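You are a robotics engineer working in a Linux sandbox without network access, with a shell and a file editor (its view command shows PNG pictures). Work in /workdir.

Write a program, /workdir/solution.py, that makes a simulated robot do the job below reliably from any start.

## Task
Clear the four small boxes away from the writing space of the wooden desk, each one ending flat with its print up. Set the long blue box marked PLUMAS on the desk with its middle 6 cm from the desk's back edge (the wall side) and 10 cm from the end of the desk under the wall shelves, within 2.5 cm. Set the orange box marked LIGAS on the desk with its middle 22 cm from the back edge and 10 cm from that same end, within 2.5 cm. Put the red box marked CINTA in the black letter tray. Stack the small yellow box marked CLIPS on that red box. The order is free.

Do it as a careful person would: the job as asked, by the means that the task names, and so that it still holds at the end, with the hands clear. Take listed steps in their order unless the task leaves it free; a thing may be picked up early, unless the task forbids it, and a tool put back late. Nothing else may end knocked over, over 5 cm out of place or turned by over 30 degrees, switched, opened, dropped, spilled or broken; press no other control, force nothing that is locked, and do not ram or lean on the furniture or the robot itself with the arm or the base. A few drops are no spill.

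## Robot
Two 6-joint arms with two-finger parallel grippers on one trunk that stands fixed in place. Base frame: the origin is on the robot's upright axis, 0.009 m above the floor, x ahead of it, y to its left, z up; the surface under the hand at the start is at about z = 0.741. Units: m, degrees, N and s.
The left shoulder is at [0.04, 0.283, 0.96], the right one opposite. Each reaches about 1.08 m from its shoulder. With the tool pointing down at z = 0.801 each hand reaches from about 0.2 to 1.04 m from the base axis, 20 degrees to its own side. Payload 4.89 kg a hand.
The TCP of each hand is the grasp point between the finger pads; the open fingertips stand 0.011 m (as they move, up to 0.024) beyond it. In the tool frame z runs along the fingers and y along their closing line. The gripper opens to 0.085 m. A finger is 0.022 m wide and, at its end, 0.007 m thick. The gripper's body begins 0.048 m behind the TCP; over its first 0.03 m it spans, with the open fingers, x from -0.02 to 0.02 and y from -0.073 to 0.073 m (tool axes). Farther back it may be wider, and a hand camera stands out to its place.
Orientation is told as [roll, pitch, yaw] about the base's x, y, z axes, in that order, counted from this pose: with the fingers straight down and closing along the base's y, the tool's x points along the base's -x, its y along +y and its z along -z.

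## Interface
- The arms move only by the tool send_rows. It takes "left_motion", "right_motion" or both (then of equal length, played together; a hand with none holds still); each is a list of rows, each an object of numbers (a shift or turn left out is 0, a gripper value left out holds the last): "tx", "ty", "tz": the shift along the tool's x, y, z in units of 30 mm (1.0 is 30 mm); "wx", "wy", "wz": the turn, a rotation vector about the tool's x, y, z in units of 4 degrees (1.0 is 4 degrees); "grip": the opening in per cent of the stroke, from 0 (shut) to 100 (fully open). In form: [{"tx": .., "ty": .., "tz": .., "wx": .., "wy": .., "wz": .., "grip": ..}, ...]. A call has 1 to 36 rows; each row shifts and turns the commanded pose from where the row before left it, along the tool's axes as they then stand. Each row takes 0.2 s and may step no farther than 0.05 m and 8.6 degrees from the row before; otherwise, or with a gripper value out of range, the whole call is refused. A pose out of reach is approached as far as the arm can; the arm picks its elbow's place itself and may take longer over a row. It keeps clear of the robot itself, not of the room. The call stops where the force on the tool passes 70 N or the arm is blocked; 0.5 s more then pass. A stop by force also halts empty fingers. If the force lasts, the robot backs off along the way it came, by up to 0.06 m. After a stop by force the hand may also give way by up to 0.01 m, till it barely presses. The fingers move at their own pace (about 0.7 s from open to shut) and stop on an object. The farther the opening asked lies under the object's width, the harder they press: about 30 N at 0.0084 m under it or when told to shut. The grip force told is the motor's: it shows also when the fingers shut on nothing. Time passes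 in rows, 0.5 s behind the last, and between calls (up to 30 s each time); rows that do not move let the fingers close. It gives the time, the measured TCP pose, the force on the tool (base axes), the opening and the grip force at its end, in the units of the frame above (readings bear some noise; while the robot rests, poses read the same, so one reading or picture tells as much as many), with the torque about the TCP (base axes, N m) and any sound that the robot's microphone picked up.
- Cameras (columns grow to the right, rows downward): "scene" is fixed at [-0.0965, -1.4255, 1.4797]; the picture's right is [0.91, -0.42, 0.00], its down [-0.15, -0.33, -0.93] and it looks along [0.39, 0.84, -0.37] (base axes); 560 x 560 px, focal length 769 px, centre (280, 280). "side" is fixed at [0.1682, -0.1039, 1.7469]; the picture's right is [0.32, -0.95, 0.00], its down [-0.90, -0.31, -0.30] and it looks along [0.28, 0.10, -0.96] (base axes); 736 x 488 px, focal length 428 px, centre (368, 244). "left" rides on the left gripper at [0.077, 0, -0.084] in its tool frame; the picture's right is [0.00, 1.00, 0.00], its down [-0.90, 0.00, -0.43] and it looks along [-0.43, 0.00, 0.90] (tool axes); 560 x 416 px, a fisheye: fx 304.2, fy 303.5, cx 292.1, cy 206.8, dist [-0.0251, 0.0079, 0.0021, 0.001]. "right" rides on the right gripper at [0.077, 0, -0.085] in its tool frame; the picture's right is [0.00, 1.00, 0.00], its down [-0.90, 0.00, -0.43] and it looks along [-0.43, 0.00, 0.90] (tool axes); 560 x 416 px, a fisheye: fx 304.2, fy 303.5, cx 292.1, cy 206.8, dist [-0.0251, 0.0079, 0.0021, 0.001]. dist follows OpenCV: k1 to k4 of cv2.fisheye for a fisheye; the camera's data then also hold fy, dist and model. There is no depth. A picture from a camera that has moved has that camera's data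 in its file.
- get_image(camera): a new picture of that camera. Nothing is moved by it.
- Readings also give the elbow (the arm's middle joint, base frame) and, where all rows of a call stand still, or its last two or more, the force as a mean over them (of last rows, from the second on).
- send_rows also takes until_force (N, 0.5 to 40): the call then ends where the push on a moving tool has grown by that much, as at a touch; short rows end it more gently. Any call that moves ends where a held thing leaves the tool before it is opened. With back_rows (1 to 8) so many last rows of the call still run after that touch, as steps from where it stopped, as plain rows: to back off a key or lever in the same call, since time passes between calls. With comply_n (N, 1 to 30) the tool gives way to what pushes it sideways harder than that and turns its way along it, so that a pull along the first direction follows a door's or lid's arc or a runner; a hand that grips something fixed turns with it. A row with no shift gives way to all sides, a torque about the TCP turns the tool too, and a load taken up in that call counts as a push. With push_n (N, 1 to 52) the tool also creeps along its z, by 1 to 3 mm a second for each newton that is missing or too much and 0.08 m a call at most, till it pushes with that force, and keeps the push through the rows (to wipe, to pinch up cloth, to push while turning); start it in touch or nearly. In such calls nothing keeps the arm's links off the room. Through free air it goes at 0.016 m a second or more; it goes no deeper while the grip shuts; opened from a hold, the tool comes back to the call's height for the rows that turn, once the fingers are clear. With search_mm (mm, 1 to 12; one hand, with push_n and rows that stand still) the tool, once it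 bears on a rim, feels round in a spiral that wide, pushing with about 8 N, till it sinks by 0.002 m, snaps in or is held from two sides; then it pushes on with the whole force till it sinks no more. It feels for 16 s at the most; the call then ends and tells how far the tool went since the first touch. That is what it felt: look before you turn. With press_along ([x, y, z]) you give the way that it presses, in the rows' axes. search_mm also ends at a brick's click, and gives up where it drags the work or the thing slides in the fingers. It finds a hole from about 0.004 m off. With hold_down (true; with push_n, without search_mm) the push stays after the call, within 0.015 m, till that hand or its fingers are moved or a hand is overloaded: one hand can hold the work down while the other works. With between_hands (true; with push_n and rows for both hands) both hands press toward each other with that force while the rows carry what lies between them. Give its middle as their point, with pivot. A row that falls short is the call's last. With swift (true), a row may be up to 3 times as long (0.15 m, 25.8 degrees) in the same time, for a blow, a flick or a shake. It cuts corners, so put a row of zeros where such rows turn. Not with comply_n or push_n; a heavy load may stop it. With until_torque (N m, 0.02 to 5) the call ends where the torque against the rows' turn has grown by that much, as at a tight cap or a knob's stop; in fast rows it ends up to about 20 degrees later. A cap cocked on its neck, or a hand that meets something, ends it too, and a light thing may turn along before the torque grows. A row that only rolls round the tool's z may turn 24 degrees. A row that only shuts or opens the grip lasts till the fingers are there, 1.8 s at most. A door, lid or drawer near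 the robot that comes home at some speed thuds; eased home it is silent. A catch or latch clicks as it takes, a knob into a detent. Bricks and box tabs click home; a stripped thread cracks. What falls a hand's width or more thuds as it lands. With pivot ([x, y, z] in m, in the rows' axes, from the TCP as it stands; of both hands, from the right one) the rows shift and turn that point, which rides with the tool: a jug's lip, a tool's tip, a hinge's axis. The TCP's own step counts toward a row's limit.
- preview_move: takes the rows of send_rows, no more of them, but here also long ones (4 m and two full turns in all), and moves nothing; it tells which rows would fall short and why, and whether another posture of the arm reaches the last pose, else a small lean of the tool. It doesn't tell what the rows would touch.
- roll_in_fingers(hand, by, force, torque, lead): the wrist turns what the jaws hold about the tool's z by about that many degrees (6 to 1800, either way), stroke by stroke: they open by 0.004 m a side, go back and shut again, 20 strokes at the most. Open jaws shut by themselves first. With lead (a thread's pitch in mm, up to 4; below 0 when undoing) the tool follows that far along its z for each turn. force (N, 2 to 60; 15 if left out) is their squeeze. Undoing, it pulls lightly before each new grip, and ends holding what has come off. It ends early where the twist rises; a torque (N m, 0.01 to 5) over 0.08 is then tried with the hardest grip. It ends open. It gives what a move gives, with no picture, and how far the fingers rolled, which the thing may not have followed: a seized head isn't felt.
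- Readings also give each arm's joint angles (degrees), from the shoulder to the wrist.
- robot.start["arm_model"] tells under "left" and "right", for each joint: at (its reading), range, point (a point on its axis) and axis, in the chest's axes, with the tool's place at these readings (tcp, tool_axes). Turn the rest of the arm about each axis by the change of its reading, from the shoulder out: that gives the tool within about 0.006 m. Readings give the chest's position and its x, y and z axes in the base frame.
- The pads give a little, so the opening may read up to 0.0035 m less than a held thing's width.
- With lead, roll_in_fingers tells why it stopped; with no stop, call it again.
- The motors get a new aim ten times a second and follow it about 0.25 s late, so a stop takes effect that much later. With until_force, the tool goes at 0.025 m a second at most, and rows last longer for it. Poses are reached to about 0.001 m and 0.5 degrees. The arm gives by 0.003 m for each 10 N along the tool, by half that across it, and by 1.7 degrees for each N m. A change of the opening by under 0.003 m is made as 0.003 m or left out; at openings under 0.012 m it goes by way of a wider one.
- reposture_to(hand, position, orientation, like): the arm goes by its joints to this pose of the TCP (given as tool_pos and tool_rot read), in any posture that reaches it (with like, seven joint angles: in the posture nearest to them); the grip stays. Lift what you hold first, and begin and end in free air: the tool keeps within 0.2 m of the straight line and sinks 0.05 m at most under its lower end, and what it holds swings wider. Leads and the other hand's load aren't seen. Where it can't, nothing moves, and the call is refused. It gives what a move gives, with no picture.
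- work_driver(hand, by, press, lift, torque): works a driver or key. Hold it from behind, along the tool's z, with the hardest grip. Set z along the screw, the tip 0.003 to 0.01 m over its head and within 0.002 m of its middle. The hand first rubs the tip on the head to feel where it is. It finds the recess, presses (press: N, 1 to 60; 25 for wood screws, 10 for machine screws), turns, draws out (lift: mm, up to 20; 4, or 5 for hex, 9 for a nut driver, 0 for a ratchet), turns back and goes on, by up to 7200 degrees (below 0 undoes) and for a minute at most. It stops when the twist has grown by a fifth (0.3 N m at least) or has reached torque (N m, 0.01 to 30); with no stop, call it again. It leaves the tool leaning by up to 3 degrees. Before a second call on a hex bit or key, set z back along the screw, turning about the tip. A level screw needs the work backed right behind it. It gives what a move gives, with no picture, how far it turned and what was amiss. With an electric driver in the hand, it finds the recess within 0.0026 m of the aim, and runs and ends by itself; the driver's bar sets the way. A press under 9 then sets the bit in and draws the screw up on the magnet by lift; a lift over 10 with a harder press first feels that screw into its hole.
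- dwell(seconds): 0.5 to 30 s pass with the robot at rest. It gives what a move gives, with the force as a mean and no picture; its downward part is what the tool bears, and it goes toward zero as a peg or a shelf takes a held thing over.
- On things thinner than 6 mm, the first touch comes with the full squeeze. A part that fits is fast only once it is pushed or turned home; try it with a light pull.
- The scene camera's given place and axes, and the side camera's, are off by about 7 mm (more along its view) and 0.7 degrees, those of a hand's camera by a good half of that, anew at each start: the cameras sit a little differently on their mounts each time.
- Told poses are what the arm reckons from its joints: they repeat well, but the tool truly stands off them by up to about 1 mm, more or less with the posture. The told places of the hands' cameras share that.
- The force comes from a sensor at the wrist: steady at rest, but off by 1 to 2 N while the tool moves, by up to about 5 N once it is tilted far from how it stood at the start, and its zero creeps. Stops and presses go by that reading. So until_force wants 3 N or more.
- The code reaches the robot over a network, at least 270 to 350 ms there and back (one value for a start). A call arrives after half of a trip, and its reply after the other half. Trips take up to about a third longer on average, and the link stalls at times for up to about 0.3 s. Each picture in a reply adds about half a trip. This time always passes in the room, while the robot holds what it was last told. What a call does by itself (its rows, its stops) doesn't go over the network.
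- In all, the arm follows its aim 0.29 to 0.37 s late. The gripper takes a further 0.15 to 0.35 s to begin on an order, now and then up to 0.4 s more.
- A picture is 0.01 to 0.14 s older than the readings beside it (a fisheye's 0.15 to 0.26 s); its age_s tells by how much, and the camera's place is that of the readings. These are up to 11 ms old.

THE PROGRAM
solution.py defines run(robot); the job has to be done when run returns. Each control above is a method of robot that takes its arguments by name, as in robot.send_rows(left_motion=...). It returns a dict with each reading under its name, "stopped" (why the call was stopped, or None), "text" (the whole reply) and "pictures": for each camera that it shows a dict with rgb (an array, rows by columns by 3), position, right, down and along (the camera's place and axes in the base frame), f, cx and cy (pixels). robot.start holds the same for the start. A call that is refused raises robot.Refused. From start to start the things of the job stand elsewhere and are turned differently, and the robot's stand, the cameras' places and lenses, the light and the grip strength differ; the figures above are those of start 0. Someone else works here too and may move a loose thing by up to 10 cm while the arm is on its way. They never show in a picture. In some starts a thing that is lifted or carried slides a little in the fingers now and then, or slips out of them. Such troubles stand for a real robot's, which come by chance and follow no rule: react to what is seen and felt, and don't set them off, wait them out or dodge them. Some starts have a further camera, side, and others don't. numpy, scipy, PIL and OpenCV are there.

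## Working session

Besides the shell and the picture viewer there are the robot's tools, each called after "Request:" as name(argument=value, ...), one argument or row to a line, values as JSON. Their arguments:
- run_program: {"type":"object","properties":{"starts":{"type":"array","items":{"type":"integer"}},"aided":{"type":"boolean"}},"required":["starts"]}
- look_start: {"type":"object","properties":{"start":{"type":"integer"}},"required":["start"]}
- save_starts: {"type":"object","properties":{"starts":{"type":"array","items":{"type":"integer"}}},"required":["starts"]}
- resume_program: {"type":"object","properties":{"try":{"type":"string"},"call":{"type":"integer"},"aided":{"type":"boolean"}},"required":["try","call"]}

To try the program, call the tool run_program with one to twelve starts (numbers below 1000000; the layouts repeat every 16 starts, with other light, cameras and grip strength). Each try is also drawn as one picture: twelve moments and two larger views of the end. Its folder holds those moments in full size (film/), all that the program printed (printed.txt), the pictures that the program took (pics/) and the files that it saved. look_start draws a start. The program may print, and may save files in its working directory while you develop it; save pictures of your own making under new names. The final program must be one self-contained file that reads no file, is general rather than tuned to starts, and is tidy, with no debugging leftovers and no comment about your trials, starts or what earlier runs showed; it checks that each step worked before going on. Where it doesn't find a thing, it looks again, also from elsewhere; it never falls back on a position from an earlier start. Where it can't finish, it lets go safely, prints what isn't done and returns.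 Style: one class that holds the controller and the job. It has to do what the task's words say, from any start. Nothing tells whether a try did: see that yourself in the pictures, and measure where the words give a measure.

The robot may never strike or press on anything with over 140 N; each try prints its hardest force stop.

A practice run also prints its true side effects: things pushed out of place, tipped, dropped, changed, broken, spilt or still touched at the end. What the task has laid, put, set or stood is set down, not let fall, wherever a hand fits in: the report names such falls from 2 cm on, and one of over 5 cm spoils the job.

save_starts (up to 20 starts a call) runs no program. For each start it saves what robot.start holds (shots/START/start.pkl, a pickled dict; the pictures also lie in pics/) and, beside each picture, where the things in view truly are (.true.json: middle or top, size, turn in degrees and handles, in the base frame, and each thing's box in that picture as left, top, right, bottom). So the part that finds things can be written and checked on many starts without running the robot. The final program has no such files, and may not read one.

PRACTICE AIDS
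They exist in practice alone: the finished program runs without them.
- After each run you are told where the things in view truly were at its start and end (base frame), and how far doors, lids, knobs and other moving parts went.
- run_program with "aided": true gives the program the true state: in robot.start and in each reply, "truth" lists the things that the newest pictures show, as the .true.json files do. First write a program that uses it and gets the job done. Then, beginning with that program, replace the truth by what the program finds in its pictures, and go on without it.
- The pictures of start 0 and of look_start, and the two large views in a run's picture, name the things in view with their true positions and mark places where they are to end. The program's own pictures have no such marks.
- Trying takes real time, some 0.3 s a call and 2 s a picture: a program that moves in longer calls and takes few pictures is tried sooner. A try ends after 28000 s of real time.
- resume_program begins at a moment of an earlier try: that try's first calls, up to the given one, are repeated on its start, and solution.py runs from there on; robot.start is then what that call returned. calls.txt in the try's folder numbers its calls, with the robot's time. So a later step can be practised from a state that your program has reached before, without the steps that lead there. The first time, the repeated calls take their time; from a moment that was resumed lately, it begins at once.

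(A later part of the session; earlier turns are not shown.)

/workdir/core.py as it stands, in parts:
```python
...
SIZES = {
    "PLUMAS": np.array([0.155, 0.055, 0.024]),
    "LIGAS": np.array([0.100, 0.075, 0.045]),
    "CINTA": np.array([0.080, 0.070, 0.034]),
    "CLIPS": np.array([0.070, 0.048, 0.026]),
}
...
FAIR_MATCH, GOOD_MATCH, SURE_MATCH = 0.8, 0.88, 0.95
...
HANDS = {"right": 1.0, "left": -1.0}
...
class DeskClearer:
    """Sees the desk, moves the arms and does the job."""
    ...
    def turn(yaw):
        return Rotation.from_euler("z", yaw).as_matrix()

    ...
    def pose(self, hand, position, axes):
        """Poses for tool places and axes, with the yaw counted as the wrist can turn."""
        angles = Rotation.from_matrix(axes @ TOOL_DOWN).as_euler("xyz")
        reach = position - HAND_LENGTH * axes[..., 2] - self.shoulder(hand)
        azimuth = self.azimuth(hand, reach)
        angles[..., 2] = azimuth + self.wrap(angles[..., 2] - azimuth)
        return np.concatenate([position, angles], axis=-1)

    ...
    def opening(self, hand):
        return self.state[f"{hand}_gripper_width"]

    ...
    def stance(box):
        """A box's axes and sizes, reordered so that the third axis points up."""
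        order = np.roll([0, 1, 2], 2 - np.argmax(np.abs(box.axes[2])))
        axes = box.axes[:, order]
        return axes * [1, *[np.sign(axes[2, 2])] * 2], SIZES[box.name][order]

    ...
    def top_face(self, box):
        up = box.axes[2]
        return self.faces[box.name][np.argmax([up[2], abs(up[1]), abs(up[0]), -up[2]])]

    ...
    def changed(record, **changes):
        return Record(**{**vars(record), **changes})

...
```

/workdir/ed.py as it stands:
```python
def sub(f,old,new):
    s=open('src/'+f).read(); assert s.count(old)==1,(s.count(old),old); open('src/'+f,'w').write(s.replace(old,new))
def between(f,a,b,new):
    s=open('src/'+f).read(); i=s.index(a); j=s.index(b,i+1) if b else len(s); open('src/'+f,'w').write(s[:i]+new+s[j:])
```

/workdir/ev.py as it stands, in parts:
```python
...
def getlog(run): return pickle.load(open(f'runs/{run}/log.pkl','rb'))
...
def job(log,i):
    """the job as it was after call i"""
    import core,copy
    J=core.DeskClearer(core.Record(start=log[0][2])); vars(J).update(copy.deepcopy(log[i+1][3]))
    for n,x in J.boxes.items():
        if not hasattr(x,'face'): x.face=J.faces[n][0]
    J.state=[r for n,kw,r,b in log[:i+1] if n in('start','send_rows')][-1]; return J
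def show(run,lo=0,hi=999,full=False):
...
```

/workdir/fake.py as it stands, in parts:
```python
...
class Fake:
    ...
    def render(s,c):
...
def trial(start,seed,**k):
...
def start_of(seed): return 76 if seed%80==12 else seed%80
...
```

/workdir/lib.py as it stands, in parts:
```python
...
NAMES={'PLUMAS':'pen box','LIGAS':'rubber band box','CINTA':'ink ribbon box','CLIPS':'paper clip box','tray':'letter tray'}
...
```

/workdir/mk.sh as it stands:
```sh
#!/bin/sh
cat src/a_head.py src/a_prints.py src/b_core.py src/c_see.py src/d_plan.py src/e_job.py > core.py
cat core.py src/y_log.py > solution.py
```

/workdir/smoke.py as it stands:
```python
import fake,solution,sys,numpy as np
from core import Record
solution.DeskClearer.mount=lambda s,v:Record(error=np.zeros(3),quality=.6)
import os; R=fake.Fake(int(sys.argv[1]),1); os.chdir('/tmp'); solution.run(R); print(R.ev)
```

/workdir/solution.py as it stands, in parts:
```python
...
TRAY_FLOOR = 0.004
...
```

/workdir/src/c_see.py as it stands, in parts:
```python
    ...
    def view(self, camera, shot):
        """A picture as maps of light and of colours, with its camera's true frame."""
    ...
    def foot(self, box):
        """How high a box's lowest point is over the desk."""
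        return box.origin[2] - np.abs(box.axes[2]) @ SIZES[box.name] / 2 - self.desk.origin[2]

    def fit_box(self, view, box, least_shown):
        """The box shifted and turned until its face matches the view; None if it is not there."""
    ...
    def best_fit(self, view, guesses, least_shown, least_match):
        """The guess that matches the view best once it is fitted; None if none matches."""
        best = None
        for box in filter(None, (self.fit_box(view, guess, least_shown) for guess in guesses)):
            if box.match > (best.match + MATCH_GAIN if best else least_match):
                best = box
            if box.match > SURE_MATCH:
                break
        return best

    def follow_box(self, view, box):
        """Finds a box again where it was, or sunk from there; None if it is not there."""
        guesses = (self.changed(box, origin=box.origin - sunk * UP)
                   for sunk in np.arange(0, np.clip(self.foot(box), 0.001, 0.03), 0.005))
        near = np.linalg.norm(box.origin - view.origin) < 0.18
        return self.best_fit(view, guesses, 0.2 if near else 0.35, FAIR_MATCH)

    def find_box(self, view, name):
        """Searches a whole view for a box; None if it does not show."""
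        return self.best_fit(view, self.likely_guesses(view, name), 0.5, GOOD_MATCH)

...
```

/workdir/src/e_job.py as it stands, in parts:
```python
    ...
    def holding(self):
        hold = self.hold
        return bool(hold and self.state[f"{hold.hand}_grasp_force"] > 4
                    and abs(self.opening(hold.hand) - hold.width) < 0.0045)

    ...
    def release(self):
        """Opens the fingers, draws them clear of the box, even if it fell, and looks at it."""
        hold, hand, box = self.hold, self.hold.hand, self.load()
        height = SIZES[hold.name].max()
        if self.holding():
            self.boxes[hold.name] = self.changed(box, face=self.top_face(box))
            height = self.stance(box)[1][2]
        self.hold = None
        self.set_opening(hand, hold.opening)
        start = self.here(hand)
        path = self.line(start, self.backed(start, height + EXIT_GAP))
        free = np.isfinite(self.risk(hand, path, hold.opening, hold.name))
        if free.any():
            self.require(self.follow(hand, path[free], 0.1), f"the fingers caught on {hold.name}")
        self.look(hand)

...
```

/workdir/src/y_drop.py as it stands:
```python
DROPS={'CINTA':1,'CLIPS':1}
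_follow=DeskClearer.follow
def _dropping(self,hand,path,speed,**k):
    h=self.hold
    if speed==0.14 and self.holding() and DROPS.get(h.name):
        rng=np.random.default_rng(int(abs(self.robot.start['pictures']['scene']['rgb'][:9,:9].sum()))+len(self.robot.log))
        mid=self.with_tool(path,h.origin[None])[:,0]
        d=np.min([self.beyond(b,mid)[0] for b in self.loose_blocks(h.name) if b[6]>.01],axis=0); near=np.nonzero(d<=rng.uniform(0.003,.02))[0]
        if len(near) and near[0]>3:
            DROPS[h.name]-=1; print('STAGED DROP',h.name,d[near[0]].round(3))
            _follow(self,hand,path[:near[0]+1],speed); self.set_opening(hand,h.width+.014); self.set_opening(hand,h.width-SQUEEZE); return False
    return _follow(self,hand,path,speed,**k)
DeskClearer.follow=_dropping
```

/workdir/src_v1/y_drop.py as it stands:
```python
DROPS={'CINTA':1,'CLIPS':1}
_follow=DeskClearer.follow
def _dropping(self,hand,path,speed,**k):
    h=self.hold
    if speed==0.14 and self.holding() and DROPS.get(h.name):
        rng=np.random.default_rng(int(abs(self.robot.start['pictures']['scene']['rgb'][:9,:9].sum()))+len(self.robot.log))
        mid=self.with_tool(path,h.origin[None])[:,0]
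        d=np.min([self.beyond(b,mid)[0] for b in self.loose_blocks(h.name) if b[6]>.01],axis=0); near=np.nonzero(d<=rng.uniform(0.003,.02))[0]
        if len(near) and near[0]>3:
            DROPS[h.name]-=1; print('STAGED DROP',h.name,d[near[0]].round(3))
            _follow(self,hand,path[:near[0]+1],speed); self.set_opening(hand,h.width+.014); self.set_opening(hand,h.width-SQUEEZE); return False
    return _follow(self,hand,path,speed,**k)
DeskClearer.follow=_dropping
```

```bash
cd /workdir && ./mk.sh && cat src/y_drop.py >> solution.py && (timeout 300 python smoke.py 4 2>&1 | tail -8 | cut -c1-400 &  timeout 500 python fake.py "[0,9,10,11,13,14]" "slip=.45,tumble=1,move=.1" 2>&1 | cut -c1-400; wait)
```

```text
56 Trouble: PLUMAS slipped out of the fingers.
114 Trouble: CLIPS has moved.
129 STAGED DROP CLIPS 0.001
134 Trouble: CLIPS slipped out of the fingers.
151 Trouble: CLIPS slipped out of the fingers.
228 All four boxes are in their places.
229 cpu 62
['moved CINTA', 'slip CINTA 89', 'slip PLUMAS 18', 'slide PLUMAS', 'moved CLIPS', 'LETFALL CLIPS 89', 'slip CLIPS 58', 'slide LIGAS']
0 0 ok 137 56s CIN88 CLI88  moved CINTA, slip PLUMAS 18, slide PLUMAS, slip LIGAS 18 | CINTA is no longer there. PLUMAS slipped out of the fingers. LIGAS slipped out of the fingers.  
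9 9 ok 159 65s CIN89 LIG49 CLI89  slip[0-10] CINTA 28, slip LIGAS 18 | CINTA slipped out of the fingers. LIGAS slipped out of the fingers.  
10 10 ok 125 50s LIG44 CIN88  slip PLUMAS 18, slide LIGAS, slip LIGAS 13 | PLUMAS slipped out of the fingers. LIGAS slipped out of the fingers.  
11 11 FAILED ['CINTA', 'CLIPS'] 352 106s CIN89 PLU88 LIG74  slip[00-1] CINTA 24, slip LIGAS 50, slip[-100] CINTA 20 | CINTA slipped out of the fingers. LIGAS slipped out of the fingers. CINTA slipped out of the fingers. the fingers missed CINTA. the fingers missed CINTA. the fingers missed CINTA. the fingers missed CINTA. the fingers missed CINTA. the fingers missed CINTA. the fingers missed CINTA
13 13 ok 161 88s CIN89  slide CINTA, slip[00-1] CLIPS 33, slide PLUMAS, slip[00-1] CLIPS 37, slide CLIPS | CLIPS slipped out of the fingers. CLIPS slipped out of the fingers. CLIPS has moved.  
14 14 ok 119 41s CIN88 CLI89  slip LIGAS 17, slip LIGAS 18 | LIGAS slipped out of the fingers. LIGAS slipped out of the fingers.  
```

```bash
cd /workdir && cat > t31.py <<'E'
import fake,sys,core,numpy as np
from fake import *
np.set_printoptions(precision=3,suppress=True,linewidth=200)
_p=core.DeskClearer.pick_up
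N=[0]
def pu(J,g):
    try: _p(J,g); ok='ok'
    except RuntimeError as e: ok=str(e); raise
    finally:
        b=J.boxes[g.name]; t=J.robot.W.boxes[g.name]
        print(J.robot.calls,g.name,ok,g.hand,'w',g.width,J.opening(g.hand),'rot',np.degrees(g.pose[3:]).round(),'belief',b.origin,b.axes[2],round(getattr(b,'match',0),2),'true',t.origin,t.axes[2],'dR',np.degrees(Ro.from_matrix(b.axes@t.axes.T).as_rotvec()).round(),file=sys.stderr)
        if 'missed' in ok:
            N[0]+=1
            if N[0]>1: cv2.imwrite('pics/m.png',J.robot.render(g.hand)['rgb'][...,::-1]); os._exit(0)
core.DeskClearer.pick_up=pu
for seed in eval(sys.argv[1]): trial(start_of(seed),seed,**eval('dict(%s)'%''.join(sys.argv[2:])))
E
python t31.py "[11]" "slip=.45,tumble=1,move=.1" 2>&1 | cut -c1-300
```

```text
33 CINTA ok right w 0.07 0.069 rot [ 0.  0. 86.] belief [ 0.496 -0.212  0.775] [0. 0. 1.] 1.0 true [ 0.496 -0.212  0.776] [ 0. -0.  1.] dR [-0.  0. -0.]
48 PLUMAS ok right w 0.055 0.054 rot [ 0.  0. 89.] belief [ 0.437 -0.019  0.77 ] [0. 0. 1.] 1.0 true [ 0.437 -0.019  0.771] [-0.  0.  1.] dR [-0. -0.  0.]
65 LIGAS ok left w 0.075 0.074 rot [-0. 30. 89.] belief [0.346 0.147 0.78 ] [0. 0. 1.] 0.99 true [0.346 0.147 0.781] [-0. -0.  1.] dR [-0. -0.  0.]
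80 LIGAS ok left w 0.075 0.074 rot [ 0. 30. 89.] belief [0.364 0.099 0.78 ] [0. 0. 1.] 0.99 true [0.364 0.099 0.782] [-0. -0.  1.] dR [-0.  0.  0.]
96 CINTA ok left w 0.07 0.069 rot [-0. 42. 63.] belief [0.607 0.038 0.779] [-0. -0. -1.] 1.0 true [0.607 0.039 0.78 ] [-0.  0. -1.] dR [ 0. -0.  0.]
112 CINTA ok left w 0.07 0.069 rot [-0. 54. 89.] belief [0.411 0.252 0.798] [-1.  0.  0.] 0 true [0.411 0.251 0.799] [-1. -0. -0.] dR [ 0. -0.  0.]
127 CINTA the fingers missed CINTA left w 0.07 0.064 rot [ 0. 27. 69.] belief [0.549 0.362 0.819] [-0.888  0.     0.46 ] 0 true [0.499 0.327 0.799] [-1.  0.  0.] dR [ 28.   8. -72.]
140 CINTA the fingers missed CINTA left w 0.07 0.064 rot [ 0. 27. 69.] belief [0.549 0.362 0.819] [-0.888  0.     0.46 ] 0 true [0.499 0.327 0.799] [-1.  0.  0.] dR [ 28.   8. -72.]
```

```bash
cd /workdir && python - <<'E'
from ed import *
sub('e_job.py','''        height = SIZES[hold.name].max()
        if self.holding():
            self.boxes[hold.name] = self.changed(box, face=self.top_face(box))
            height = self.stance(box)[1][2]
''','''        if self.holding():
            self.boxes[hold.name] = self.changed(box, face=self.top_face(box))
            height = self.stance(box)[1][2]
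        else:
            self.lost.add(hold.name)
            height = SIZES[hold.name].max()
''')
E
./mk.sh; (timeout 570 python fake.py "[11,15,16,17,18,19]" "slip=.45,tumble=1,move=.3" > /tmp/a.txt 2>&1 & timeout 570 python fake.py "range(20,26)" "slip=.45,tumble=1,move=.3" > /tmp/b.txt 2>&1; wait); cat /tmp/a.txt /tmp/b.txt | sed 's/ out of the fingers//g' | cut -c1-400
```

```text
11 11 ok 203 115s CIN84 CLI89  moved CINTA, slide CINTA, moved PLUMAS, slip[-100] CLIPS 58, slip LIGAS 18, slip LIGAS 18, slip LIGAS 18 | CINTA has moved. CLIPS slipped. LIGAS slipped. LIGAS slipped. LIGAS slipped.  
15 15 ok 125 61s CIN89  slip PLUMAS 18, slide CINTA, slip LIGAS 18, moved CLIPS | PLUMAS slipped. LIGAS slipped. CLIPS has moved.  
16 16 ok 167 80s PLU54 CIN89 CLI89  slip PLUMAS 18, slip PLUMAS 18, moved CINTA, slide CLIPS, slip[0-10] CLIPS 54, slide LIGAS, slip[-100] CLIPS 20 | PLUMAS slipped. PLUMAS slipped. CINTA has moved. CLIPS slipped. CLIPS slipped.  
17 17 ok 117 54s CIN88 CLI88  moved CLIPS, moved LIGAS, slide LIGAS | CLIPS has moved. LIGAS has moved.  
18 18 FAILED ['CINTA', 'CLIPS'] 333 160s PLU58 LIG64  slide PLUMAS, moved CINTA, slide CINTA, slip[00-1] CINTA 12, slip LIGAS 58, slip LIGAS 18, slip[100] CINTA 18 | CINTA has moved. CINTA slipped. LIGAS slipped. LIGAS slipped. CINTA has moved. CINTA slipped. CINTA has moved. CINTA has moved. CINTA has moved. CINTA has moved. CINTA has moved. CINTA has moved. CINTA has moved. CINTA has moved. CINT
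20 20 ok 130 60s CIN89 CLI89  slide CINTA, moved PLUMAS, moved CLIPS, moved LIGAS | PLUMAS is no longer there. CLIPS is no longer there. LIGAS has moved.  
21 21 ok 135 73s PLU58 CIN88  slip LIGAS 18, moved CLIPS, slip[001] CLIPS 17 | LIGAS slipped. CLIPS has moved. CLIPS slipped. CLIPS has moved.  
22 22 ok 123 53s CIN89 CLI89  slide CLIPS, slip PLUMAS 18, moved LIGAS, slide LIGAS | PLUMAS slipped. LIGAS has moved.  
23 23 FAILED ['LIGAS', 'CINTA', 'CLIPS'] 294 128s PLU94  moved CINTA, slip[100] CINTA 17, HIT47{'finger-1'} | CINTA has moved. CINTA slipped. CINTA has moved. the fingers missed CINTA. the fingers missed CINTA. CINTA has moved. the fingers missed CINTA. CINTA has moved. the fingers missed CINTA. CINTA has moved. CINTA has moved. CINTA has moved. CINTA has moved. CINTA has moved. CINTA has moved. C
24 24 ok 420 247s CIN77 PLU94 LIG93 CLI89  slip[100] CINTA 48, slide LIGAS, slip LIGAS 40, slip LIGAS 54, slip LIGAS 48, slip LIGAS 21, slide LIGAS, slide CINTA | CINTA slipped. LIGAS slipped. LIGAS slipped. LIGAS slipped. LIGAS slipped. CINTA has moved. CINTA has moved. CINTA has moved. CINTA has moved. PLUMAS has moved. CINTA has moved. CINTA has moved. CINTA has moved.  
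```

```bash
cd /workdir && sed -i "s/if 'missed' in ok:/if ok!='ok':/; s/N\[0\]>1/N[0]>5/" t31.py && (python t31.py "[23]" "slip=.45,tumble=1,move=.3" > /tmp/a.txt 2>&1 & python t31.py "[18]" "slip=.45,tumble=1,move=.3" > /tmp/b.txt 2>&1; wait); cat /tmp/a.txt /tmp/b.txt | grep CINTA | cut -c1-260; cat t20.py t21.py t16.py; cat src/y_sides.py; ls runs
```

```text
17 CINTA CINTA has moved left w 0.07 0.07999999999999999 rot [  0.   0. 106.] belief [ 0.736 -0.01   0.768] [0. 0. 1.] 1.0 true [ 0.736 -0.01   0.769] [0. 0. 1.] dR [0. 0. 0.]
30 CINTA ok left w 0.07 0.069 rot [  0.  30. 106.] belief [ 0.736 -0.01   0.768] [0. 0. 1.] 1.0 true [ 0.736 -0.01   0.769] [ 0. -0.  1.] dR [0. 0. 0.]
62 CINTA CINTA has moved left w 0.08 0.08499999999999998 rot [ -0.  54. 109.] belief [ 0.737 -0.066  0.791] [ 0. -1. -0.] 0.97 true [ 0.737 -0.064  0.792] [1. 0. 0.] dR [-30.  85.  -0.]
75 CINTA the fingers missed CINTA left w 0.08 0.07399999999999998 rot [  0.  54. 109.] belief [ 0.737 -0.066  0.786] [-0. -1. -0.] 0.97 true [ 0.737 -0.064  0.792] [1. 0. 0.] dR [-30.  85.  -0.]
88 CINTA the fingers missed CINTA left w 0.08 0.07399999999999998 rot [  0.  54. 109.] belief [ 0.737 -0.066  0.786] [ 0. -1. -0.] 0.97 true [ 0.737 -0.064  0.792] [1. 0. 0.] dR [-30.  85.  -0.]
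100 CINTA CINTA has moved left w 0.08 0.08499999999999998 rot [  0.  54. 109.] belief [ 0.737 -0.066  0.791] [-0. -1. -0.] 0.97 true [ 0.737 -0.064  0.792] [1. 0. 0.] dR [-30.  85.  -0.]
113 CINTA the fingers missed CINTA left w 0.08 0.07399999999999998 rot [  0.  54. 109.] belief [ 0.737 -0.066  0.786] [-0. -1. -0.] 0.97 true [ 0.737 -0.064  0.792] [1. 0. 0.] dR [-30.  85.  -0.]
47 CINTA CINTA has moved left w 0.07 0.07999999999999999 rot [ 0.  0. 10.] belief [ 0.572 -0.214  0.766] [0. 0. 1.] 1.0 true [ 0.572 -0.214  0.767] [0. 0. 1.] dR [0. 0. 0.]
60 CINTA ok left w 0.07 0.069 rot [ 0.  0. 10.] belief [ 0.572 -0.214  0.766] [0. 0. 1.] 1.0 true [ 0.572 -0.214  0.767] [ 0. -0.  1.] dR [-0.  0.  0.]
121 CINTA CINTA has moved right w 0.07 0.08499999999999998 rot [-15.  51.  69.] belief [ 0.583 -0.11   0.766] [-0.  0. -1.] 0.96 true [ 0.583 -0.109  0.767] [ 0. -0. -1.] dR [   0.    0. -180.]
131 CINTA ok right w 0.07 0.069 rot [-0. 42. 82.] belief [ 0.583 -0.109  0.766] [-0.  0. -1.] 1.0 true [ 0.583 -0.109  0.767] [ 0.  0. -1.] dR [   0.    0. -180.]
148 CINTA ok left w 0.07 0.069 rot [-0. 54. 84.] belief [ 0.505 -0.074  0.789] [1. 0. 0.] 1.0 true [ 0.505 -0.073  0.79 ] [-1. -0.  0.] dR [ 20. 179.   0.]
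158 CINTA CINTA has moved right w 0.08 0.07999999999999999 rot [  0.  54. -83.] belief [ 0.538 -0.024  0.784] [-0. -1. -0.] 0.96 true [ 0.539 -0.038  0.79 ] [ 1. -0. -0.] dR [ 10. -89.  -0.]
169 CINTA CINTA has moved right w 0.08 0.08499999999999998 rot [  0.  54. -84.] belief [ 0.539 -0.036  0.789] [ 0. -1. -0.] 0.96 true [ 0.539 -0.038  0.79 ] [ 1. -0. -0.] dR [ 10. -89.  -0.]
181 CINTA CINTA has moved right w 0.08 0.08499999999999998 rot [ -0.  54. -83.] belief [ 0.539 -0.036  0.789] [ 0. -1. -0.] 0.97 true [ 0.539 -0.038  0.79 ] [ 1. -0. -0.] dR [ 10. -89.  -0.]
193 CINTA CINTA has moved right w 0.08 0.08499999999999998 rot [  0.  54. -84.] belief [ 0.539 -0.036  0.789] [-0. -1. -0.] 0.96 true [ 0.539 -0.038  0.79 ] [ 1. -0. -0.] dR [ 10. -89.  -0.]
from dbg import *
import sys
ims=[];labs=[]
for r in sorted(glob.glob(f'runs/{sys.argv[1]}')):
    run=r[5:]; log=ev.getlog(run); C=[]
    for i,(n,kw,rep,b) in enumerate(log[:-1]):
        if n!='get_image' or kw['camera'] not in HANDS: continue
        for t in rep['truth']:
            if t['name'] in NAMES.values() and t['tilt']>15:
                p=rep['pictures'][kw['camera']]; uv=proj(p,t['centre']); d=np.linalg.norm(np.subtract(t['centre'],p['position']))
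                C.append((i,np.hypot(*(uv-[290,170]))+200*d,cv2.getRectSubPix(p['rgb'],(int(65/d),)*2,tuple(map(float,uv))),t['tilt']))
    for c in C[:1]+sorted(C[2:],key=lambda c:c[1])[:12:4]: ims.append(c[2]); labs.append(f'{run[9:]} {c[0]} t{c[3]}')
montage(ims,4 if len(ims)<17 else 8,'pics/m.png',labs,(190,190))
# find_box on logged pictures, for every box: true, false and missed finds
from dbg import *
import sys,time
cv2.setNumThreads(1); every=int(sys.argv[1]); N=0; t0=time.time(); good=[]
for r in sorted(sum((glob.glob(f'runs/{a}') for a in sys.argv[2:]),[])):
    run=r[5:]; log=ev.getlog(run); done=[]; k=0; T={}
    for i,(n,kw,rep,b) in enumerate(log[:-1]):
        T.update({t['name']:t for t in rep.get('truth',[])})
        if n!='get_image' or kw['camera'] not in HANDS or not b['desk']: continue
        c=kw['camera']; p=rep['pictures'][c]
        if any(np.linalg.norm(np.subtract(p['position'],q))<.02 for q in done): continue
        done.append(p['position']); k+=1; J=ev.job(log,i); V=J.view(c,p)
        for name in SIZES:
            t=T.get(NAMES[name]); tum=t and t['tilt']>15
            if not tum and k%every: continue
            x=J.find_box(V,name); N+=1; d=np.linalg.norm(t['centre']-V.origin) if t else 0
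            if not x:
                if tum and d<.55 and np.all(np.abs(proj(p,t['centre'])-[280,160])<[240,130]): print(run,i,name,'missed',t['tilt'],f'd{d:.2f}',proj(p,t['centre']).round())
                continue
            tilt=np.degrees(np.arccos(np.clip(x.axes[2,2],-1,1))); y=J.settled(V,x); e=np.linalg.norm(y.origin-t['centre'])*1000 if t else 999
            bad=e>20 or abs(tilt-t['tilt'])>15
            if not bad: good.append(x.match)
            if bad or (tum and t['tilt']!=90): print(run,i,name,'FALSE' if bad else 'ok',f'd{d:.2f} e{e:.0f} tilt{tilt:.0f}/{t and t["tilt"]} m{x.match:.2f} foot{J.foot(x)*1000:.0f} sh{J.in_sight(V,x).mean():.2f}')
print(N,(time.time()-t0)/N,len(good),np.percentile(good,[0,1,5,20,50]))
# replays all logged hand pictures; errors of raw fits
from dbg import *
import sys,re
cv2.setNumThreads(1)
rows=[]
for r in sorted(sum((glob.glob(f'runs/{a}') for a in sys.argv[1:]),[])):
    run=r[5:]; log=ev.getlog(run)
    for i,(n,kw,rep,b) in enumerate(log[:-1]):
        if n!='get_image' or kw['camera'] not in HANDS or not b['desk']: continue
        J=ev.job(log,i-1); c=kw['camera']; V=J.view(c,rep['pictures'][c]); lost=set(J.lost); old=dict(J.boxes); seen=J.see_boxes(V); T={t['name']:t for t in rep['truth']}
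        for name in SIZES:
            t=T.get(NAMES[name]); held=J.holding() and J.hold.name==name
            if name in seen:
                x=seen[name] if held else J.boxes[name]
                if not t: print(run,i,name,'GHOST'); continue
                e=perr(J.place(x),np.r_[t['centre'],np.radians(t['yaw'])]); tilt=np.degrees(np.arccos(min(1,x.axes[2,2])))-t['tilt']; d=np.linalg.norm(t['centre']-V.origin)
                rows.append((held,d,np.linalg.norm(e[:3]),abs(tilt),seen[name].match))
                if np.linalg.norm(e[:3])>3+25*d or abs(tilt)>2.5 or abs(e[3])>3: print(run,i,name,'held'*held,f'd{d:.2f}',e.round(),f'tilt{tilt:.0f} shown{J.in_sight(V,x).mean():.2f}')
            elif t and name not in lost and (name in J.lost or held) and np.linalg.norm(old[name].origin-t['centre'])<.02: print(run,i,name,'held'*held,'LOST' if name in J.lost else 'unseen',f'{J.in_sight(V,old[name]).mean():.2f}')
R=np.array(rows)
for lab,m in (('held',R[:,0]>0),('near',(R[:,0]==0)&(R[:,1]<.25)),('far',R[:,1]>=.25)): print(lab,m.sum(),np.percentile(R[m,2],[50,90,99,100]).round(1),np.percentile(R[m,3],[50,90,99,100]).round(1),np.percentile(R[m,4],[0,1,10,50]))
def _sides(self):
    self.survey()
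    for name in SIZES:
        for quarter in range(4):
            box=self.boxes[name]; S=SIZES[name]; facing=box.axes@self.turn(quarter*np.pi/2); best=[]
            for hand in HANDS:
                tool=facing@Rotation.from_euler('y',-.35).as_matrix()@TOOL_DOWN
                target=box.origin+facing@[-S[quarter%2]/2,0,0]
                pose=self.pose(hand,target-tool@(CAMERA_PLACE+.165*np.array([-.35,0,.94])),tool)
                best.append((self.risk(hand,pose[None],STROKE,other_at=self.rest_pose(self.other(hand)))[0]+self.length(self.here(hand),pose),hand,pose))
            c,hand,pose=min(best,key=lambda b:b[0])
            if c<4:
                try: self.rest(self.other(hand)); self.travel(hand,pose); print(name,quarter,name in self.look(hand))
                except RuntimeError as e: print(e)
DeskClearer.run=_sides
005_start12
006_start0
007_start0
007_start1
007_start2
007_start3
007_start4
007_start5
008_start1
008_start4
009_start12
009_start4
009_start6
009_start7
009_start8
009_start9
010_start4
010_start6
010_start7
010_start76
010_start8
010_start9
011_start0
011_start1
011_start10
011_start11
011_start12
011_start13
011_start14
011_start15
011_start2
011_start22
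011_start3
011_start5
012_start0
012_start11
012_start15
012_start4
012_start7
012_start9
013_start1
```

```bash
cd /workdir && python - <<'E'
from ed import *
sub('c_see.py','''            if box.match > SURE_MATCH:
                break
        return best
''','''            if box.match > SURE_MATCH:
                break
        if best and abs(best.face.axes[2, 2]) < 0.5:
            other = self.fit_box(view, self.on_other_side(best), least_shown)
            best = other if other and other.match > best.match else best
        return best

    def on_other_side(self, box):
        """The box with its long and its short side exchanged, which bear the same lettering."""
        face = self.faces[box.name][1 if abs(box.face.axes[0, 2]) > 0.5 else 2]
        seen = box.axes @ box.face.axes
        return self.changed(box, face=face, axes=seen @ face.axes.T,
                            origin=box.origin + seen[:, 2] * (box.face.extent - face.extent)[2] / 2)
''')
E
./mk.sh; cat > t32.py <<'E'
from dbg import *
cv2.setNumThreads(1)
for r in sorted(glob.glob('runs/012_*'))+['runs/013_start1']:
    run=r[5:]; log=ev.getlog(run); done=[]; out=[]
    for i,(n,kw,rep,b) in enumerate(log[:-1]):
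        if n!='get_image' or kw['camera'] not in HANDS or not b['desk']: continue
        c=kw['camera']; p=rep['pictures'][c]; T={t['name']:t for t in rep['truth']}; t=T.get(NAMES['CINTA'])
        if not t or any(np.linalg.norm(np.subtract(p['position'],q))<.02 for q in done): continue
        d=np.linalg.norm(np.subtract(t['centre'],p['position']))
        if run[:3]=='012':
            if t['tilt']!=90 or d>.55: continue
            done.append(p['position']); J=ev.job(log,i); V=J.view(c,p); x=J.find_box(V,'CINTA')
            if x:
                y=J.fit_box(V,J.on_other_side(x),.5); h=round((t['foot_top_z'][1]-t['foot_top_z'][0])*1000)
                out.append(f"d{d:.2f} {'ok' if h==round(x.face.extent[2]*1000) else 'WRONG'}{h} {x.match:.3f}/{y.match if y else 0:.3f} f{J.foot(x)*1000:.0f}")
        elif d<.25:
            J=ev.job(log,i); V=J.view(c,p)
            for k in (1,2):
                for flip in (0,np.pi):
                    x=J.fit_box(V,Record(name='CINTA',face=J.faces['CINTA'][k],origin=np.array(t['centre']),axes=J.turn(np.radians(t['yaw'])+flip)),.5)
                    if x and x.match>.7:
                        o=J.on_other_side(x); y=J.fit_box(V,o,.5); out.append(f'd{d:.2f} face{k} {x.match:.3f}/{y.match if y else 0:.3f}')
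    print(run,' | '.join(out))
E
python t32.py
```

```text
012_start0 d0.18 ok70 0.964/0.957 f0 | d0.21 ok70 0.961/0.951 f-1 | d0.47 ok70 0.938/0.929 f-5 | d0.47 ok70 0.926/0.921 f-1 | d0.37 ok70 0.951/0.940 f-6 | d0.54 WRONG70 0.926/0.000 f0 | d0.16 ok70 0.952/0.942 f-1 | d0.39 ok70 0.946/0.940 f-2
012_start11 
012_start15 
012_start4 d0.17 ok70 0.988/0.979 f1 | d0.21 ok70 0.961/0.953 f-0 | d0.47 ok70 0.923/0.907 f-5 | d0.42 ok70 0.930/0.920 f-1 | d0.38 WRONG70 0.947/0.944 f-16 | d0.38 ok70 0.948/0.939 f-2 | d0.25 WRONG70 0.947/0.940 f-8 | d0.43 ok70 0.951/0.944 f-7
012_start7 d0.16 ok80 0.953/0.917 f-2 | d0.19 ok80 0.961/0.925 f-4 | d0.48 ok80 0.939/0.913 f-2 | d0.39 ok80 0.941/0.938 f3 | d0.40 ok80 0.955/0.000 f-3 | d0.40 ok80 0.938/0.934 f7 | d0.47 ok80 0.940/0.917 f-0 | d0.21 ok80 0.948/0.941 f1 | d0.49 ok80 0.926/0.925 f-19 | d0.54 WRONG80 0.884/0.876 f-9 | d0.30 WRONG80 0.886/0.000 f-23 | d0.14 ok80 0.909/0.856 f5 | d0.17 ok80 0.950/0.936 f1 | d0.19 ok80 0.945/0.928 f-10
012_start9 
013_start1 d0.21 face2 0.926/0.905 | d0.18 face2 0.916/0.897 | d0.18 face1 0.902/0.896 | d0.18 face2 0.852/0.815 | d0.18 face1 0.919/0.914
```

```bash
cd /workdir && python - <<'E'
from ed import *
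sub('c_see.py','''        if best and abs(best.face.axes[2, 2]) < 0.5:
            other = self.fit_box(view, self.on_other_side(best), least_shown)
            best = other if other and other.match > best.match else best
''','''        if best and abs(best.face.axes[2, 2]) < 0.5 and not self.holding():
            other = self.fit_box(view, self.on_other_side(best), least_shown) or best
            best = max(best, other, key=lambda box: box.match - abs(self.foot(box)))
''')
E
./mk.sh; python t32.py | tr '|' '\n' | grep -c ok;  python t32.py | tr '|' '\n' | grep WRONG; (timeout 500 python fake.py "[18,26,27]" "slip=.45,tumble=1,move=.3" > /tmp/a.txt 2>&1 & timeout 500 python fake.py "[23,24,28]" "slip=.45,tumble=1,move=.3" > /tmp/b.txt 2>&1; wait); cat /tmp/a.txt /tmp/b.txt | sed 's/ out of the fingers//g' | cut -c1-400
```

```text
24
 d0.54 WRONG70 0.926/0.000 f0 
 d0.25 WRONG70 0.947/0.940 f-8 
 d0.40 WRONG80 0.934/0.938 f3 
 d0.54 WRONG80 0.884/0.876 f-9 
 d0.30 WRONG80 0.886/0.000 f-23 
 d0.17 WRONG80 0.936/0.950 f5 
18 18 ok 200 113s PLU58 LIG64  slide PLUMAS, moved CINTA, slide CINTA, slip[00-1] CINTA 12, slip LIGAS 58, slip LIGAS 18, slip[100] CINTA 18, slide CINTA | CINTA has moved. CINTA slipped. LIGAS slipped. LIGAS slipped. CINTA has moved. CINTA slipped. CINTA has moved.  
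26 26 ok 121 50s LIG48 CIN89  moved LIGAS, slide CINTA, slip[001] CLIPS 18 | the fingers touched something at LIGAS. CLIPS slipped.  
27 27 ok 142 57s CIN88 CLI81  moved CINTA, slip[001] CINTA 24, slide CLIPS, slip LIGAS 18, slip LIGAS 18, slide LIGAS | CINTA has moved. CINTA slipped. LIGAS slipped. LIGAS slipped.  
23 23 ok 158 66s CIN88 PLU104  moved CINTA, slip[100] CINTA 17, slide LIGAS, slip[0-10] CLIPS 18, slip[100] CLIPS 20 | CINTA has moved. CINTA slipped. CLIPS slipped. CLIPS slipped.  
24 24 ok 118 60s CIN90 PLU104 LIG92 CLI78  slip[100] CINTA 48, slide CLIPS | CINTA slipped.  
28 28 ok 107 57s CIN89  slide CINTA, moved CLIPS | CLIPS has moved.  
```

```bash
cd /workdir && python - <<'E'
from ed import *
sub('c_see.py','''key=lambda box: box.match - abs(self.foot(box)))''','''key=lambda b: b.match - abs(self.foot(b) - TRAY_FLOOR / 2))''')
E
./mk.sh; cat src/y_drop.py >> solution.py; python -c "import solution"
```

```text
(no output)
```

Request:
run_program(
  starts=[4,0,7,11],
  aided=true,
)

```text
start 4: the program ran to its end; ended at 655 s after 267 calls; force stops 0; side effects: clips tipped; clips was dropped, not set down; picture: runs/014_start4/film.png
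truly, at the start (base frame, m): pen box middle [0.423, -0.234, 0.77], turned -91.0 degrees; clerk desk top top [0.648, 0.742, 0.758], turned -91.0 degrees; rubber band box middle [0.382, 0.037, 0.781], turned -91.0 degrees; ink ribbon box middle [0.587, -0.191, 0.775], turned 178.0 degrees; letter tray middle [0.614, 0.122, 0.791], turned 92.0 degrees; paper clip box middle [0.431, -0.071, 0.771], turned 42.0 degrees; desk phone nine key middle [0.635, 0.392, 0.802], slid to -0.0 (shut 0.0, open 0.002); desk phone zero key middle [0.62, 0.415, 0.796], slid to -0.0 (shut 0.0, open 0.002); desk phone middle [0.669, 0.441, 0.801], turned -101.0 degrees
truly, at the end (base frame, m): pen box middle [0.9, -0.211, 0.77], turned -92.0 degrees; clerk desk top top [0.648, 0.742, 0.758], turned -91.0 degrees; rubber band box middle [0.739, -0.208, 0.781], turned -92.0 degrees; ink ribbon box middle [0.616, 0.125, 0.779], turned -179.0 degrees; letter tray middle [0.614, 0.122, 0.791], turned 92.0 degrees; paper clip box middle [0.593, -0.063, 0.771], turned 4.0 degrees; notepad middle [0.409, 0.446, 0.762], turned -11.0 degrees; handset middle [0.674, 0.505, 0.824], turned -101.0 degrees; desk phone zero key middle [0.62, 0.415, 0.796], slid to -0.0 (shut 0.0, open 0.002); desk phone nine key middle [0.635, 0.392, 0.802], slid to -0.0 (shut 0.0, open 0.002); computer mouse middle [0.442, 0.795, 0.777], turned -99.0 degrees; pencil middle [0.724, 0.656, 0.848], turned -29.0 degrees; pen middle [0.727, 0.625, 0.833], turned 29.0 degrees; desk phone middle [0.669, 0.441, 0.801], turned -101.0 degrees; pen middle [0.751, 0.612, 0.833], turned 91.0 degrees; marker pen middle [0.754, 0.656, 0.83], turned 16.0 degrees
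truly, parts that move: desk phone nine key slides from 0 (shut) to 2 (open) mm: -0 at the start, -0 to -0 on the way, -0 at the end; desk phone zero key slides from 0 (shut) to 2 (open) mm: -0 at the start, -0 to -0 on the way, -0 at the end; top desk pedestal drawer slides from 0 (shut) to 405 (open) mm: 0 at the start, 0 to 0 on the way, 0 at the end
25 STAGED DROP CINTA 0.014
30 Trouble: CINTA slipped out of the fingers.
75 Trouble: CINTA slipped out of the fingers.
110 STAGED DROP CLIPS 0.006
115 Trouble: CLIPS slipped out of the fingers.
169 Trouble: CLIPS has moved.
175 Trouble: CLIPS has moved.
181 Trouble: CLIPS has moved.
187 Trouble: CLIPS has moved.
193 Trouble: CLIPS has moved.
199 Trouble: CLIPS has moved.
205 Trouble: CLIPS has moved.
211 Trouble: CLIPS has moved.
217 Trouble: CLIPS has moved.
223 Trouble: CLIPS has moved.
229 Trouble: CLIPS has moved.
235 Trouble: CLIPS has moved.
241 Trouble: CLIPS has moved.
247 Trouble: CLIPS has moved.
253 Trouble: CLIPS has moved.
259 Trouble: CLIPS has moved.
265 Trouble: CLIPS has moved.
267 Not done: CLIPS.
268 cpu 158

start 0: the program ran to its end; ended at 350 s after 166 calls; force stops 0; side effects: none; picture: runs/014_start0/film.png
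truly, at the start (base frame, m): pen box middle [0.337, -0.187, 0.753], turned -94.0 degrees; clerk desk top top [0.637, 0.746, 0.741], turned -94.0 degrees; rubber band box middle [0.295, 0.211, 0.763], turned -94.0 degrees; ink ribbon box middle [0.443, -0.086, 0.758], turned 64.0 degrees; letter tray middle [0.745, 0.079, 0.773], turned -170.0 degrees; paper clip box middle [0.372, 0.029, 0.754], turned -64.0 degrees; desk phone nine key middle [0.658, 0.489, 0.784], slid to -0.0 (shut 0.0, open 0.002); desk phone zero key middle [0.644, 0.513, 0.779], slid to -0.0 (shut 0.0, open 0.002); desk phone middle [0.694, 0.536, 0.784], turned -104.0 degrees; handset middle [0.703, 0.6, 0.806], turned -104.0 degrees
truly, at the end (base frame, m): pen box middle [0.835, -0.215, 0.753], turned -93.0 degrees; clerk desk top top [0.637, 0.746, 0.741], turned -94.0 degrees; rubber band box middle [0.675, -0.205, 0.763], turned -94.0 degrees; ink ribbon box middle [0.752, 0.083, 0.762], turned -170.0 degrees; letter tray middle [0.745, 0.079, 0.773], turned -170.0 degrees; paper clip box middle [0.753, 0.085, 0.792], turned 11.0 degrees; notepad middle [0.435, 0.556, 0.745], turned -14.0 degrees; desk phone zero key middle [0.644, 0.513, 0.779], slid to -0.0 (shut 0.0, open 0.002); desk phone nine key middle [0.658, 0.489, 0.784], slid to -0.0 (shut 0.0, open 0.002); handset middle [0.703, 0.6, 0.806], turned -104.0 degrees; computer mouse middle [0.434, 0.812, 0.76], turned -102.0 degrees; desk phone middle [0.694, 0.536, 0.784], turned -104.0 degrees; pen middle [0.764, 0.717, 0.815], turned 26.0 degrees
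truly, parts that move: desk phone nine key slides from 0 (shut) to 2 (open) mm: -0 at the start, -0 to -0 on the way, -0 at the end; desk phone zero key slides from 0 (shut) to 2 (open) mm: -0 at the start, -0 to -0 on the way, -0 at the end; top desk pedestal drawer slides from 0 (shut) to 405 (open) mm: 0 at the start, 0 to 0 on the way, 0 at the end; middle desk pedestal drawer slides from 0 (shut) to 405 (open) mm: 0 at the start, 0 to 0 on the way, 0 at the end
26 STAGED DROP CINTA 0.007
31 Trouble: CINTA slipped out of the fingers.
114 Trouble: CLIPS has moved.
129 STAGED DROP CLIPS 0.005
134 Trouble: CLIPS slipped out of the fingers.
166 All four boxes are in their places.
167 cpu 54

start 7: the program ran to its end; ended at 642 s after 297 calls; force stops 0; side effects: none; picture: runs/014_start7/film.png
truly, at the start (base frame, m): pen box middle [0.498, 0.033, 0.77], turned -85.0 degrees; clerk desk top top [0.575, 0.896, 0.758], turned -85.0 degrees; rubber band box middle [0.346, 0.037, 0.78], turned -85.0 degrees; ink ribbon box middle [0.646, 0.027, 0.775], turned 106.0 degrees; letter tray middle [0.706, 0.223, 0.79], turned -85.0 degrees; paper clip box middle [0.521, -0.129, 0.771], turned -83.0 degrees; desk phone nine key middle [0.648, 0.519, 0.802], slid to -0.0 (shut 0.0, open 0.002); desk phone zero key middle [0.63, 0.541, 0.796], slid to -0.0 (shut 0.0, open 0.002); desk phone middle [0.675, 0.572, 0.801], turned -95.0 degrees; handset middle [0.674, 0.636, 0.824], turned -95.0 degrees; notepad middle [0.416, 0.549, 0.762], turned -5.0 degrees
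truly, at the end (base frame, m): pen box middle [0.918, -0.027, 0.77], turned -85.0 degrees; clerk desk top top [0.575, 0.896, 0.758], turned -85.0 degrees; rubber band box middle [0.758, -0.04, 0.78], turned -85.0 degrees; ink ribbon box middle [0.701, 0.22, 0.779], turned 4.0 degrees; letter tray middle [0.7, 0.223, 0.79], turned -85.0 degrees; paper clip box middle [0.698, 0.216, 0.809], turned -176.0 degrees; notepad middle [0.416, 0.549, 0.762], turned -5.0 degrees; desk phone zero key middle [0.63, 0.541, 0.796], slid to -0.0 (shut 0.0, open 0.002); desk phone nine key middle [0.648, 0.519, 0.802], slid to -0.0 (shut 0.0, open 0.002); handset middle [0.674, 0.636, 0.824], turned -95.0 degrees; desk phone middle [0.675, 0.572, 0.801], turned -95.0 degrees; pen middle [0.715, 0.76, 0.833], turned 35.0 degrees; pencil middle [0.709, 0.791, 0.847], turned -23.0 degrees; pen middle [0.739, 0.75, 0.833], turned 97.0 degrees
truly, parts that move: desk phone nine key slides from 0 (shut) to 2 (open) mm: -0 at the start, -0 to -0 on the way, -0 at the end; desk phone zero key slides from 0 (shut) to 2 (open) mm: -0 at the start, -0 to -0 on the way, -0 at the end; top desk pedestal drawer slides from 0 (shut) to 405 (open) mm: 0 at the start, 0 to 0 on the way, 0 at the end; middle desk pedestal drawer slides from 0 (shut) to 405 (open) mm: 0 at the start, 0 to 0 on the way, 0 at the end
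23 STAGED DROP CINTA 0.0
27 Trouble: CINTA slipped out of the fingers.
48 Trouble: PLUMAS slipped out of the fingers.
71 Trouble: PLUMAS slipped out of the fingers.
165 Trouble: CINTA slipped out of the fingers.
204 STAGED DROP CLIPS 0.0
209 Trouble: CLIPS slipped out of the fingers.
solution.py:1234: UserWarning: Gimbal lock detected. Setting third angle to zero since it is not possible to uniquely determine all angles.
  pose = self.placing(grasp, box.origin, box.axes)
228 Trouble: CLIPS has moved.
242 Trouble: CLIPS has moved.
264 Trouble: CLIPS slipped out of the fingers.
297 All four boxes are in their places.
298 cpu 120

start 11: the program ran to its end; ended at 573 s after 243 calls; force stops 0; side effects: none; picture: runs/014_start11/film.png
truly, at the start (base frame, m): pen box middle [0.437, -0.019, 0.771], turned -91.0 degrees; clerk desk top top [0.643, 0.789, 0.759], turned -91.0 degrees; rubber band box middle [0.346, 0.147, 0.781], turned -91.0 degrees; ink ribbon box middle [0.496, -0.212, 0.776], turned -94.0 degrees; letter tray middle [0.665, 0.099, 0.791], turned 85.0 degrees; paper clip box middle [0.356, -0.029, 0.772], turned -130.0 degrees; desk phone nine key middle [0.677, 0.398, 0.802], slid to -0.0 (shut 0.0, open 0.002); desk phone zero key middle [0.662, 0.421, 0.797], slid to -0.0 (shut 0.0, open 0.002); notepad middle [0.45, 0.452, 0.763], turned -11.0 degrees
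truly, at the end (base frame, m): pen box middle [0.895, -0.164, 0.771], turned -91.0 degrees; clerk desk top top [0.643, 0.789, 0.759], turned -91.0 degrees; rubber band box middle [0.734, -0.161, 0.781], turned -91.0 degrees; ink ribbon box middle [0.727, 0.124, 0.78], turned 25.0 degrees; letter tray middle [0.666, 0.099, 0.791], turned 85.0 degrees; paper clip box middle [0.726, 0.121, 0.81], turned 24.0 degrees; notepad middle [0.45, 0.452, 0.763], turned -11.0 degrees; desk phone zero key middle [0.662, 0.421, 0.797], slid to -0.0 (shut 0.0, open 0.002); handset middle [0.716, 0.512, 0.824], turned -101.0 degrees; desk phone nine key middle [0.677, 0.398, 0.802], slid to -0.0 (shut 0.0, open 0.002); desk phone middle [0.71, 0.448, 0.802], turned -101.0 degrees; pencil middle [0.766, 0.664, 0.848], turned -29.0 degrees; pen middle [0.769, 0.633, 0.833], turned 29.0 degrees; pen middle [0.792, 0.62, 0.833], turned 91.0 degrees; marker pen middle [0.796, 0.664, 0.83], turned 16.0 degrees
truly, parts that move: desk phone nine key slides from 0 (shut) to 2 (open) mm: -0 at the start, -0 to -0 on the way, -0 at the end; desk phone zero key slides from 0 (shut) to 2 (open) mm: -0 at the start, -0 to -0 on the way, -0 at the end; top desk pedestal drawer slides from 0 (shut) to 405 (open) mm: 0 at the start, 0 to 0 on the way, 0 at the end; middle desk pedestal drawer slides from 0 (shut) to 405 (open) mm: 0 at the start, 0 to 0 on the way, 0 at the end
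27 STAGED DROP CINTA 0.014
32 Trouble: CINTA slipped out of the fingers.
138 STAGED DROP CLIPS 0.007
143 Trouble: CLIPS slipped out of the fingers.
153 Trouble: CLIPS has moved.
169 Trouble: CLIPS has moved.
183 Trouble: CLIPS has moved.
243 All four boxes are in their places.
244 cpu 111
```

```bash
cd /workdir && cat dbg.py; python - <<'E'
from dbg import *
log=ev.getlog('014_start4')
ev.show('014_start4',108,182)
for i in range(150,182):
    n,kw,r,b=log[i]
    if n=='get_image':
        B=log[i+1][3]; x=B['boxes']['CLIPS']; t=[t for t in r['truth'] if t['name']=='paper clip box']
        print(i,kw['camera'],'LOST' if 'CLIPS' in B['lost'] else '',x.origin.round(3),x.axes[2].round(2),x.axes[0].round(2),round(getattr(x,'match',0),3),t and (t[0]['centre'],t[0]['yaw'],t[0]['tilt']))
E
```

```text
import os; os.environ['OMP_NUM_THREADS']=os.environ['OPENBLAS_NUM_THREADS']='1'
from lib import *
import core
from core import *
np.set_printoptions(precision=3,suppress=True,linewidth=200)
def fakejob(seed):
    d,T=load(76 if seed%80==12 else seed%80); J=DeskClearer(Record(start=d)); vars(J).update(pickle.load(open(f'/tmp/fake_{seed}.pkl','rb'))); return J
def why(self,hand,pose,opening=STROKE,but=None,other_at=None,lim=1):
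    poses=pose[None]; arm=self.arm(hand,poses); out={'room':arm.room[0]/.008}
    fingers=self.with_tool(poses,self.fingers(opening).reshape(-1,3))
    names=[*FURNITURE,'trunk0','trunk1']+[n for n in self.boxes if n!=but]+['phone']*bool(self.phone)+['tray%d'%i for i in range(7)]
    for n,b in zip(names,[self.block(self.desk,*c) for c in FURNITURE.values()]+list(TRUNK)+self.loose_blocks(but)):
        g=(np.hypot(*self.beyond(b,arm.balls))-arm.radii)[0]; out[f'{n}-ball{g.argmin()}']=g.min()/.012
        out[n+'-finger']=np.hypot(*self.beyond(b,fingers)).min()/.002
    oh=self.other(hand); other=self.arm(oh,(self.here(oh) if other_at is None else other_at)[None]); balls=arm.balls
    for n,mine,c,r in (('self',arm.hand,balls[:,arm.upper],arm.radii[arm.upper]+.025),('other',slice(None,None,2),other.balls,other.radii+.03)):
        out[n]=(np.linalg.norm(balls[:,mine,None]-c[:,None],axis=3)-arm.radii[mine,None]-r).min()/.012
    return {k:round(float(v),1) for k,v in out.items() if v<lim}
def deg(p): return np.r_[p[:3],np.degrees(p[3:]).round()]
import ev
def pic(run,i,log=None):
    log=log or ev.getlog(run); p=list(log[i][2]['pictures'].values())[0]; im=p['rgb'].copy()
    for b,col in ((log[i][3],(255,0,255)),(log[i+1][3],(0,255,0))):
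        for n,x in b['boxes'].items(): drawbox(im,p,x.origin,x.axes,-SIZES[n]/2,SIZES[n]/2,col)
    return im
def pics(*L,cols=2): montage([pic(*x) for x in L],cols,'pics/m.png',L)
112 r 20 [ 0.581 -0.009  0.871] [  0 -15   2] w 0.0479 25.8 F [0.0, 0.2, 0.3]   CLIPS:0.584 -0.009 0.86 2.0 0.0 
113 r 2 [ 0.581 -0.009  0.871] [  0 -15   2] w 0.0619 0.1 F [0.5, -0.4, 1.3]   CLIPS:0.593 -0.063 0.771 4.0 180.0 
132 r 12 [ 0.461 -0.143  0.819] [ 0  0 89] w 0.0733 20.9 F [0.7, -0.4, -1.0]   LIGAS:0.461 -0.142 0.798 -91.0 0.0 
135 r 12 [ 0.459 -0.143  0.802] [ 0  0 89] w 0.0733 21.1 F [0.3, -0.5, 0.1]  in row 9 (right hand): the force on the to  LIGAS:0.46 -0.142 0.781 -92.0 0.0 
153 r 15 [ 0.739 -0.208  0.799] [  0 -15  89] w 0.0733 20.1 F [0.3, -0.8, -1.3]   LIGAS:0.74 -0.206 0.799 -91.0 0.0 
156 r 12 [ 0.738 -0.21   0.781] [  0 -15  88] w 0.0733 20.5 F [1.0, -1.0, -0.4]  in row 10 (right hand): the force on the t  LIGAS:0.739 -0.208 0.781 -92.0 1.0 
150 right  [ 0.584 -0.046  0.805] [ 0.21 -0.35 -0.91] [-0.98 -0.04 -0.21] 0.956 ([0.593, -0.063, 0.771], 4.0, 180)
154 right  [ 0.584 -0.046  0.805] [ 0.21 -0.35 -0.91] [-0.98 -0.04 -0.21] 0.956 ([0.593, -0.063, 0.771], 4.0, 180)
159 right  [ 0.584 -0.046  0.805] [ 0.21 -0.35 -0.91] [-0.98 -0.04 -0.21] 0.956 ([0.593, -0.063, 0.771], 4.0, 180)
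164 left  [ 0.581 -0.043  0.804] [ 0.21 -0.35 -0.91] [-0.97 -0.01 -0.22] 0.946 ([0.593, -0.063, 0.771], 4.0, 180)
169 right  [ 0.592 -0.063  0.768] [-0.  0. -1.] [-1.   -0.07 -0.  ] 0.991 ([0.593, -0.063, 0.771], 4.0, 180)
172 right  [ 0.584 -0.047  0.804] [ 0.2  -0.34 -0.92] [-0.98 -0.04 -0.2 ] 0.955 ([0.593, -0.063, 0.771], 4.0, 180)
175 right  [ 0.592 -0.063  0.768] [-0.  0. -1.] [-1.   -0.07 -0.  ] 0.991 ([0.593, -0.063, 0.771], 4.0, 180)
178 right  [ 0.583 -0.044  0.808] [ 0.22 -0.35 -0.91] [-0.98 -0.04 -0.22] 0.958 ([0.593, -0.063, 0.771], 4.0, 180)
181 right  [ 0.592 -0.062  0.768] [-0.  0. -1.] [-1.   -0.07 -0.  ] 0.991 ([0.593, -0.063, 0.771], 4.0, 180)
```

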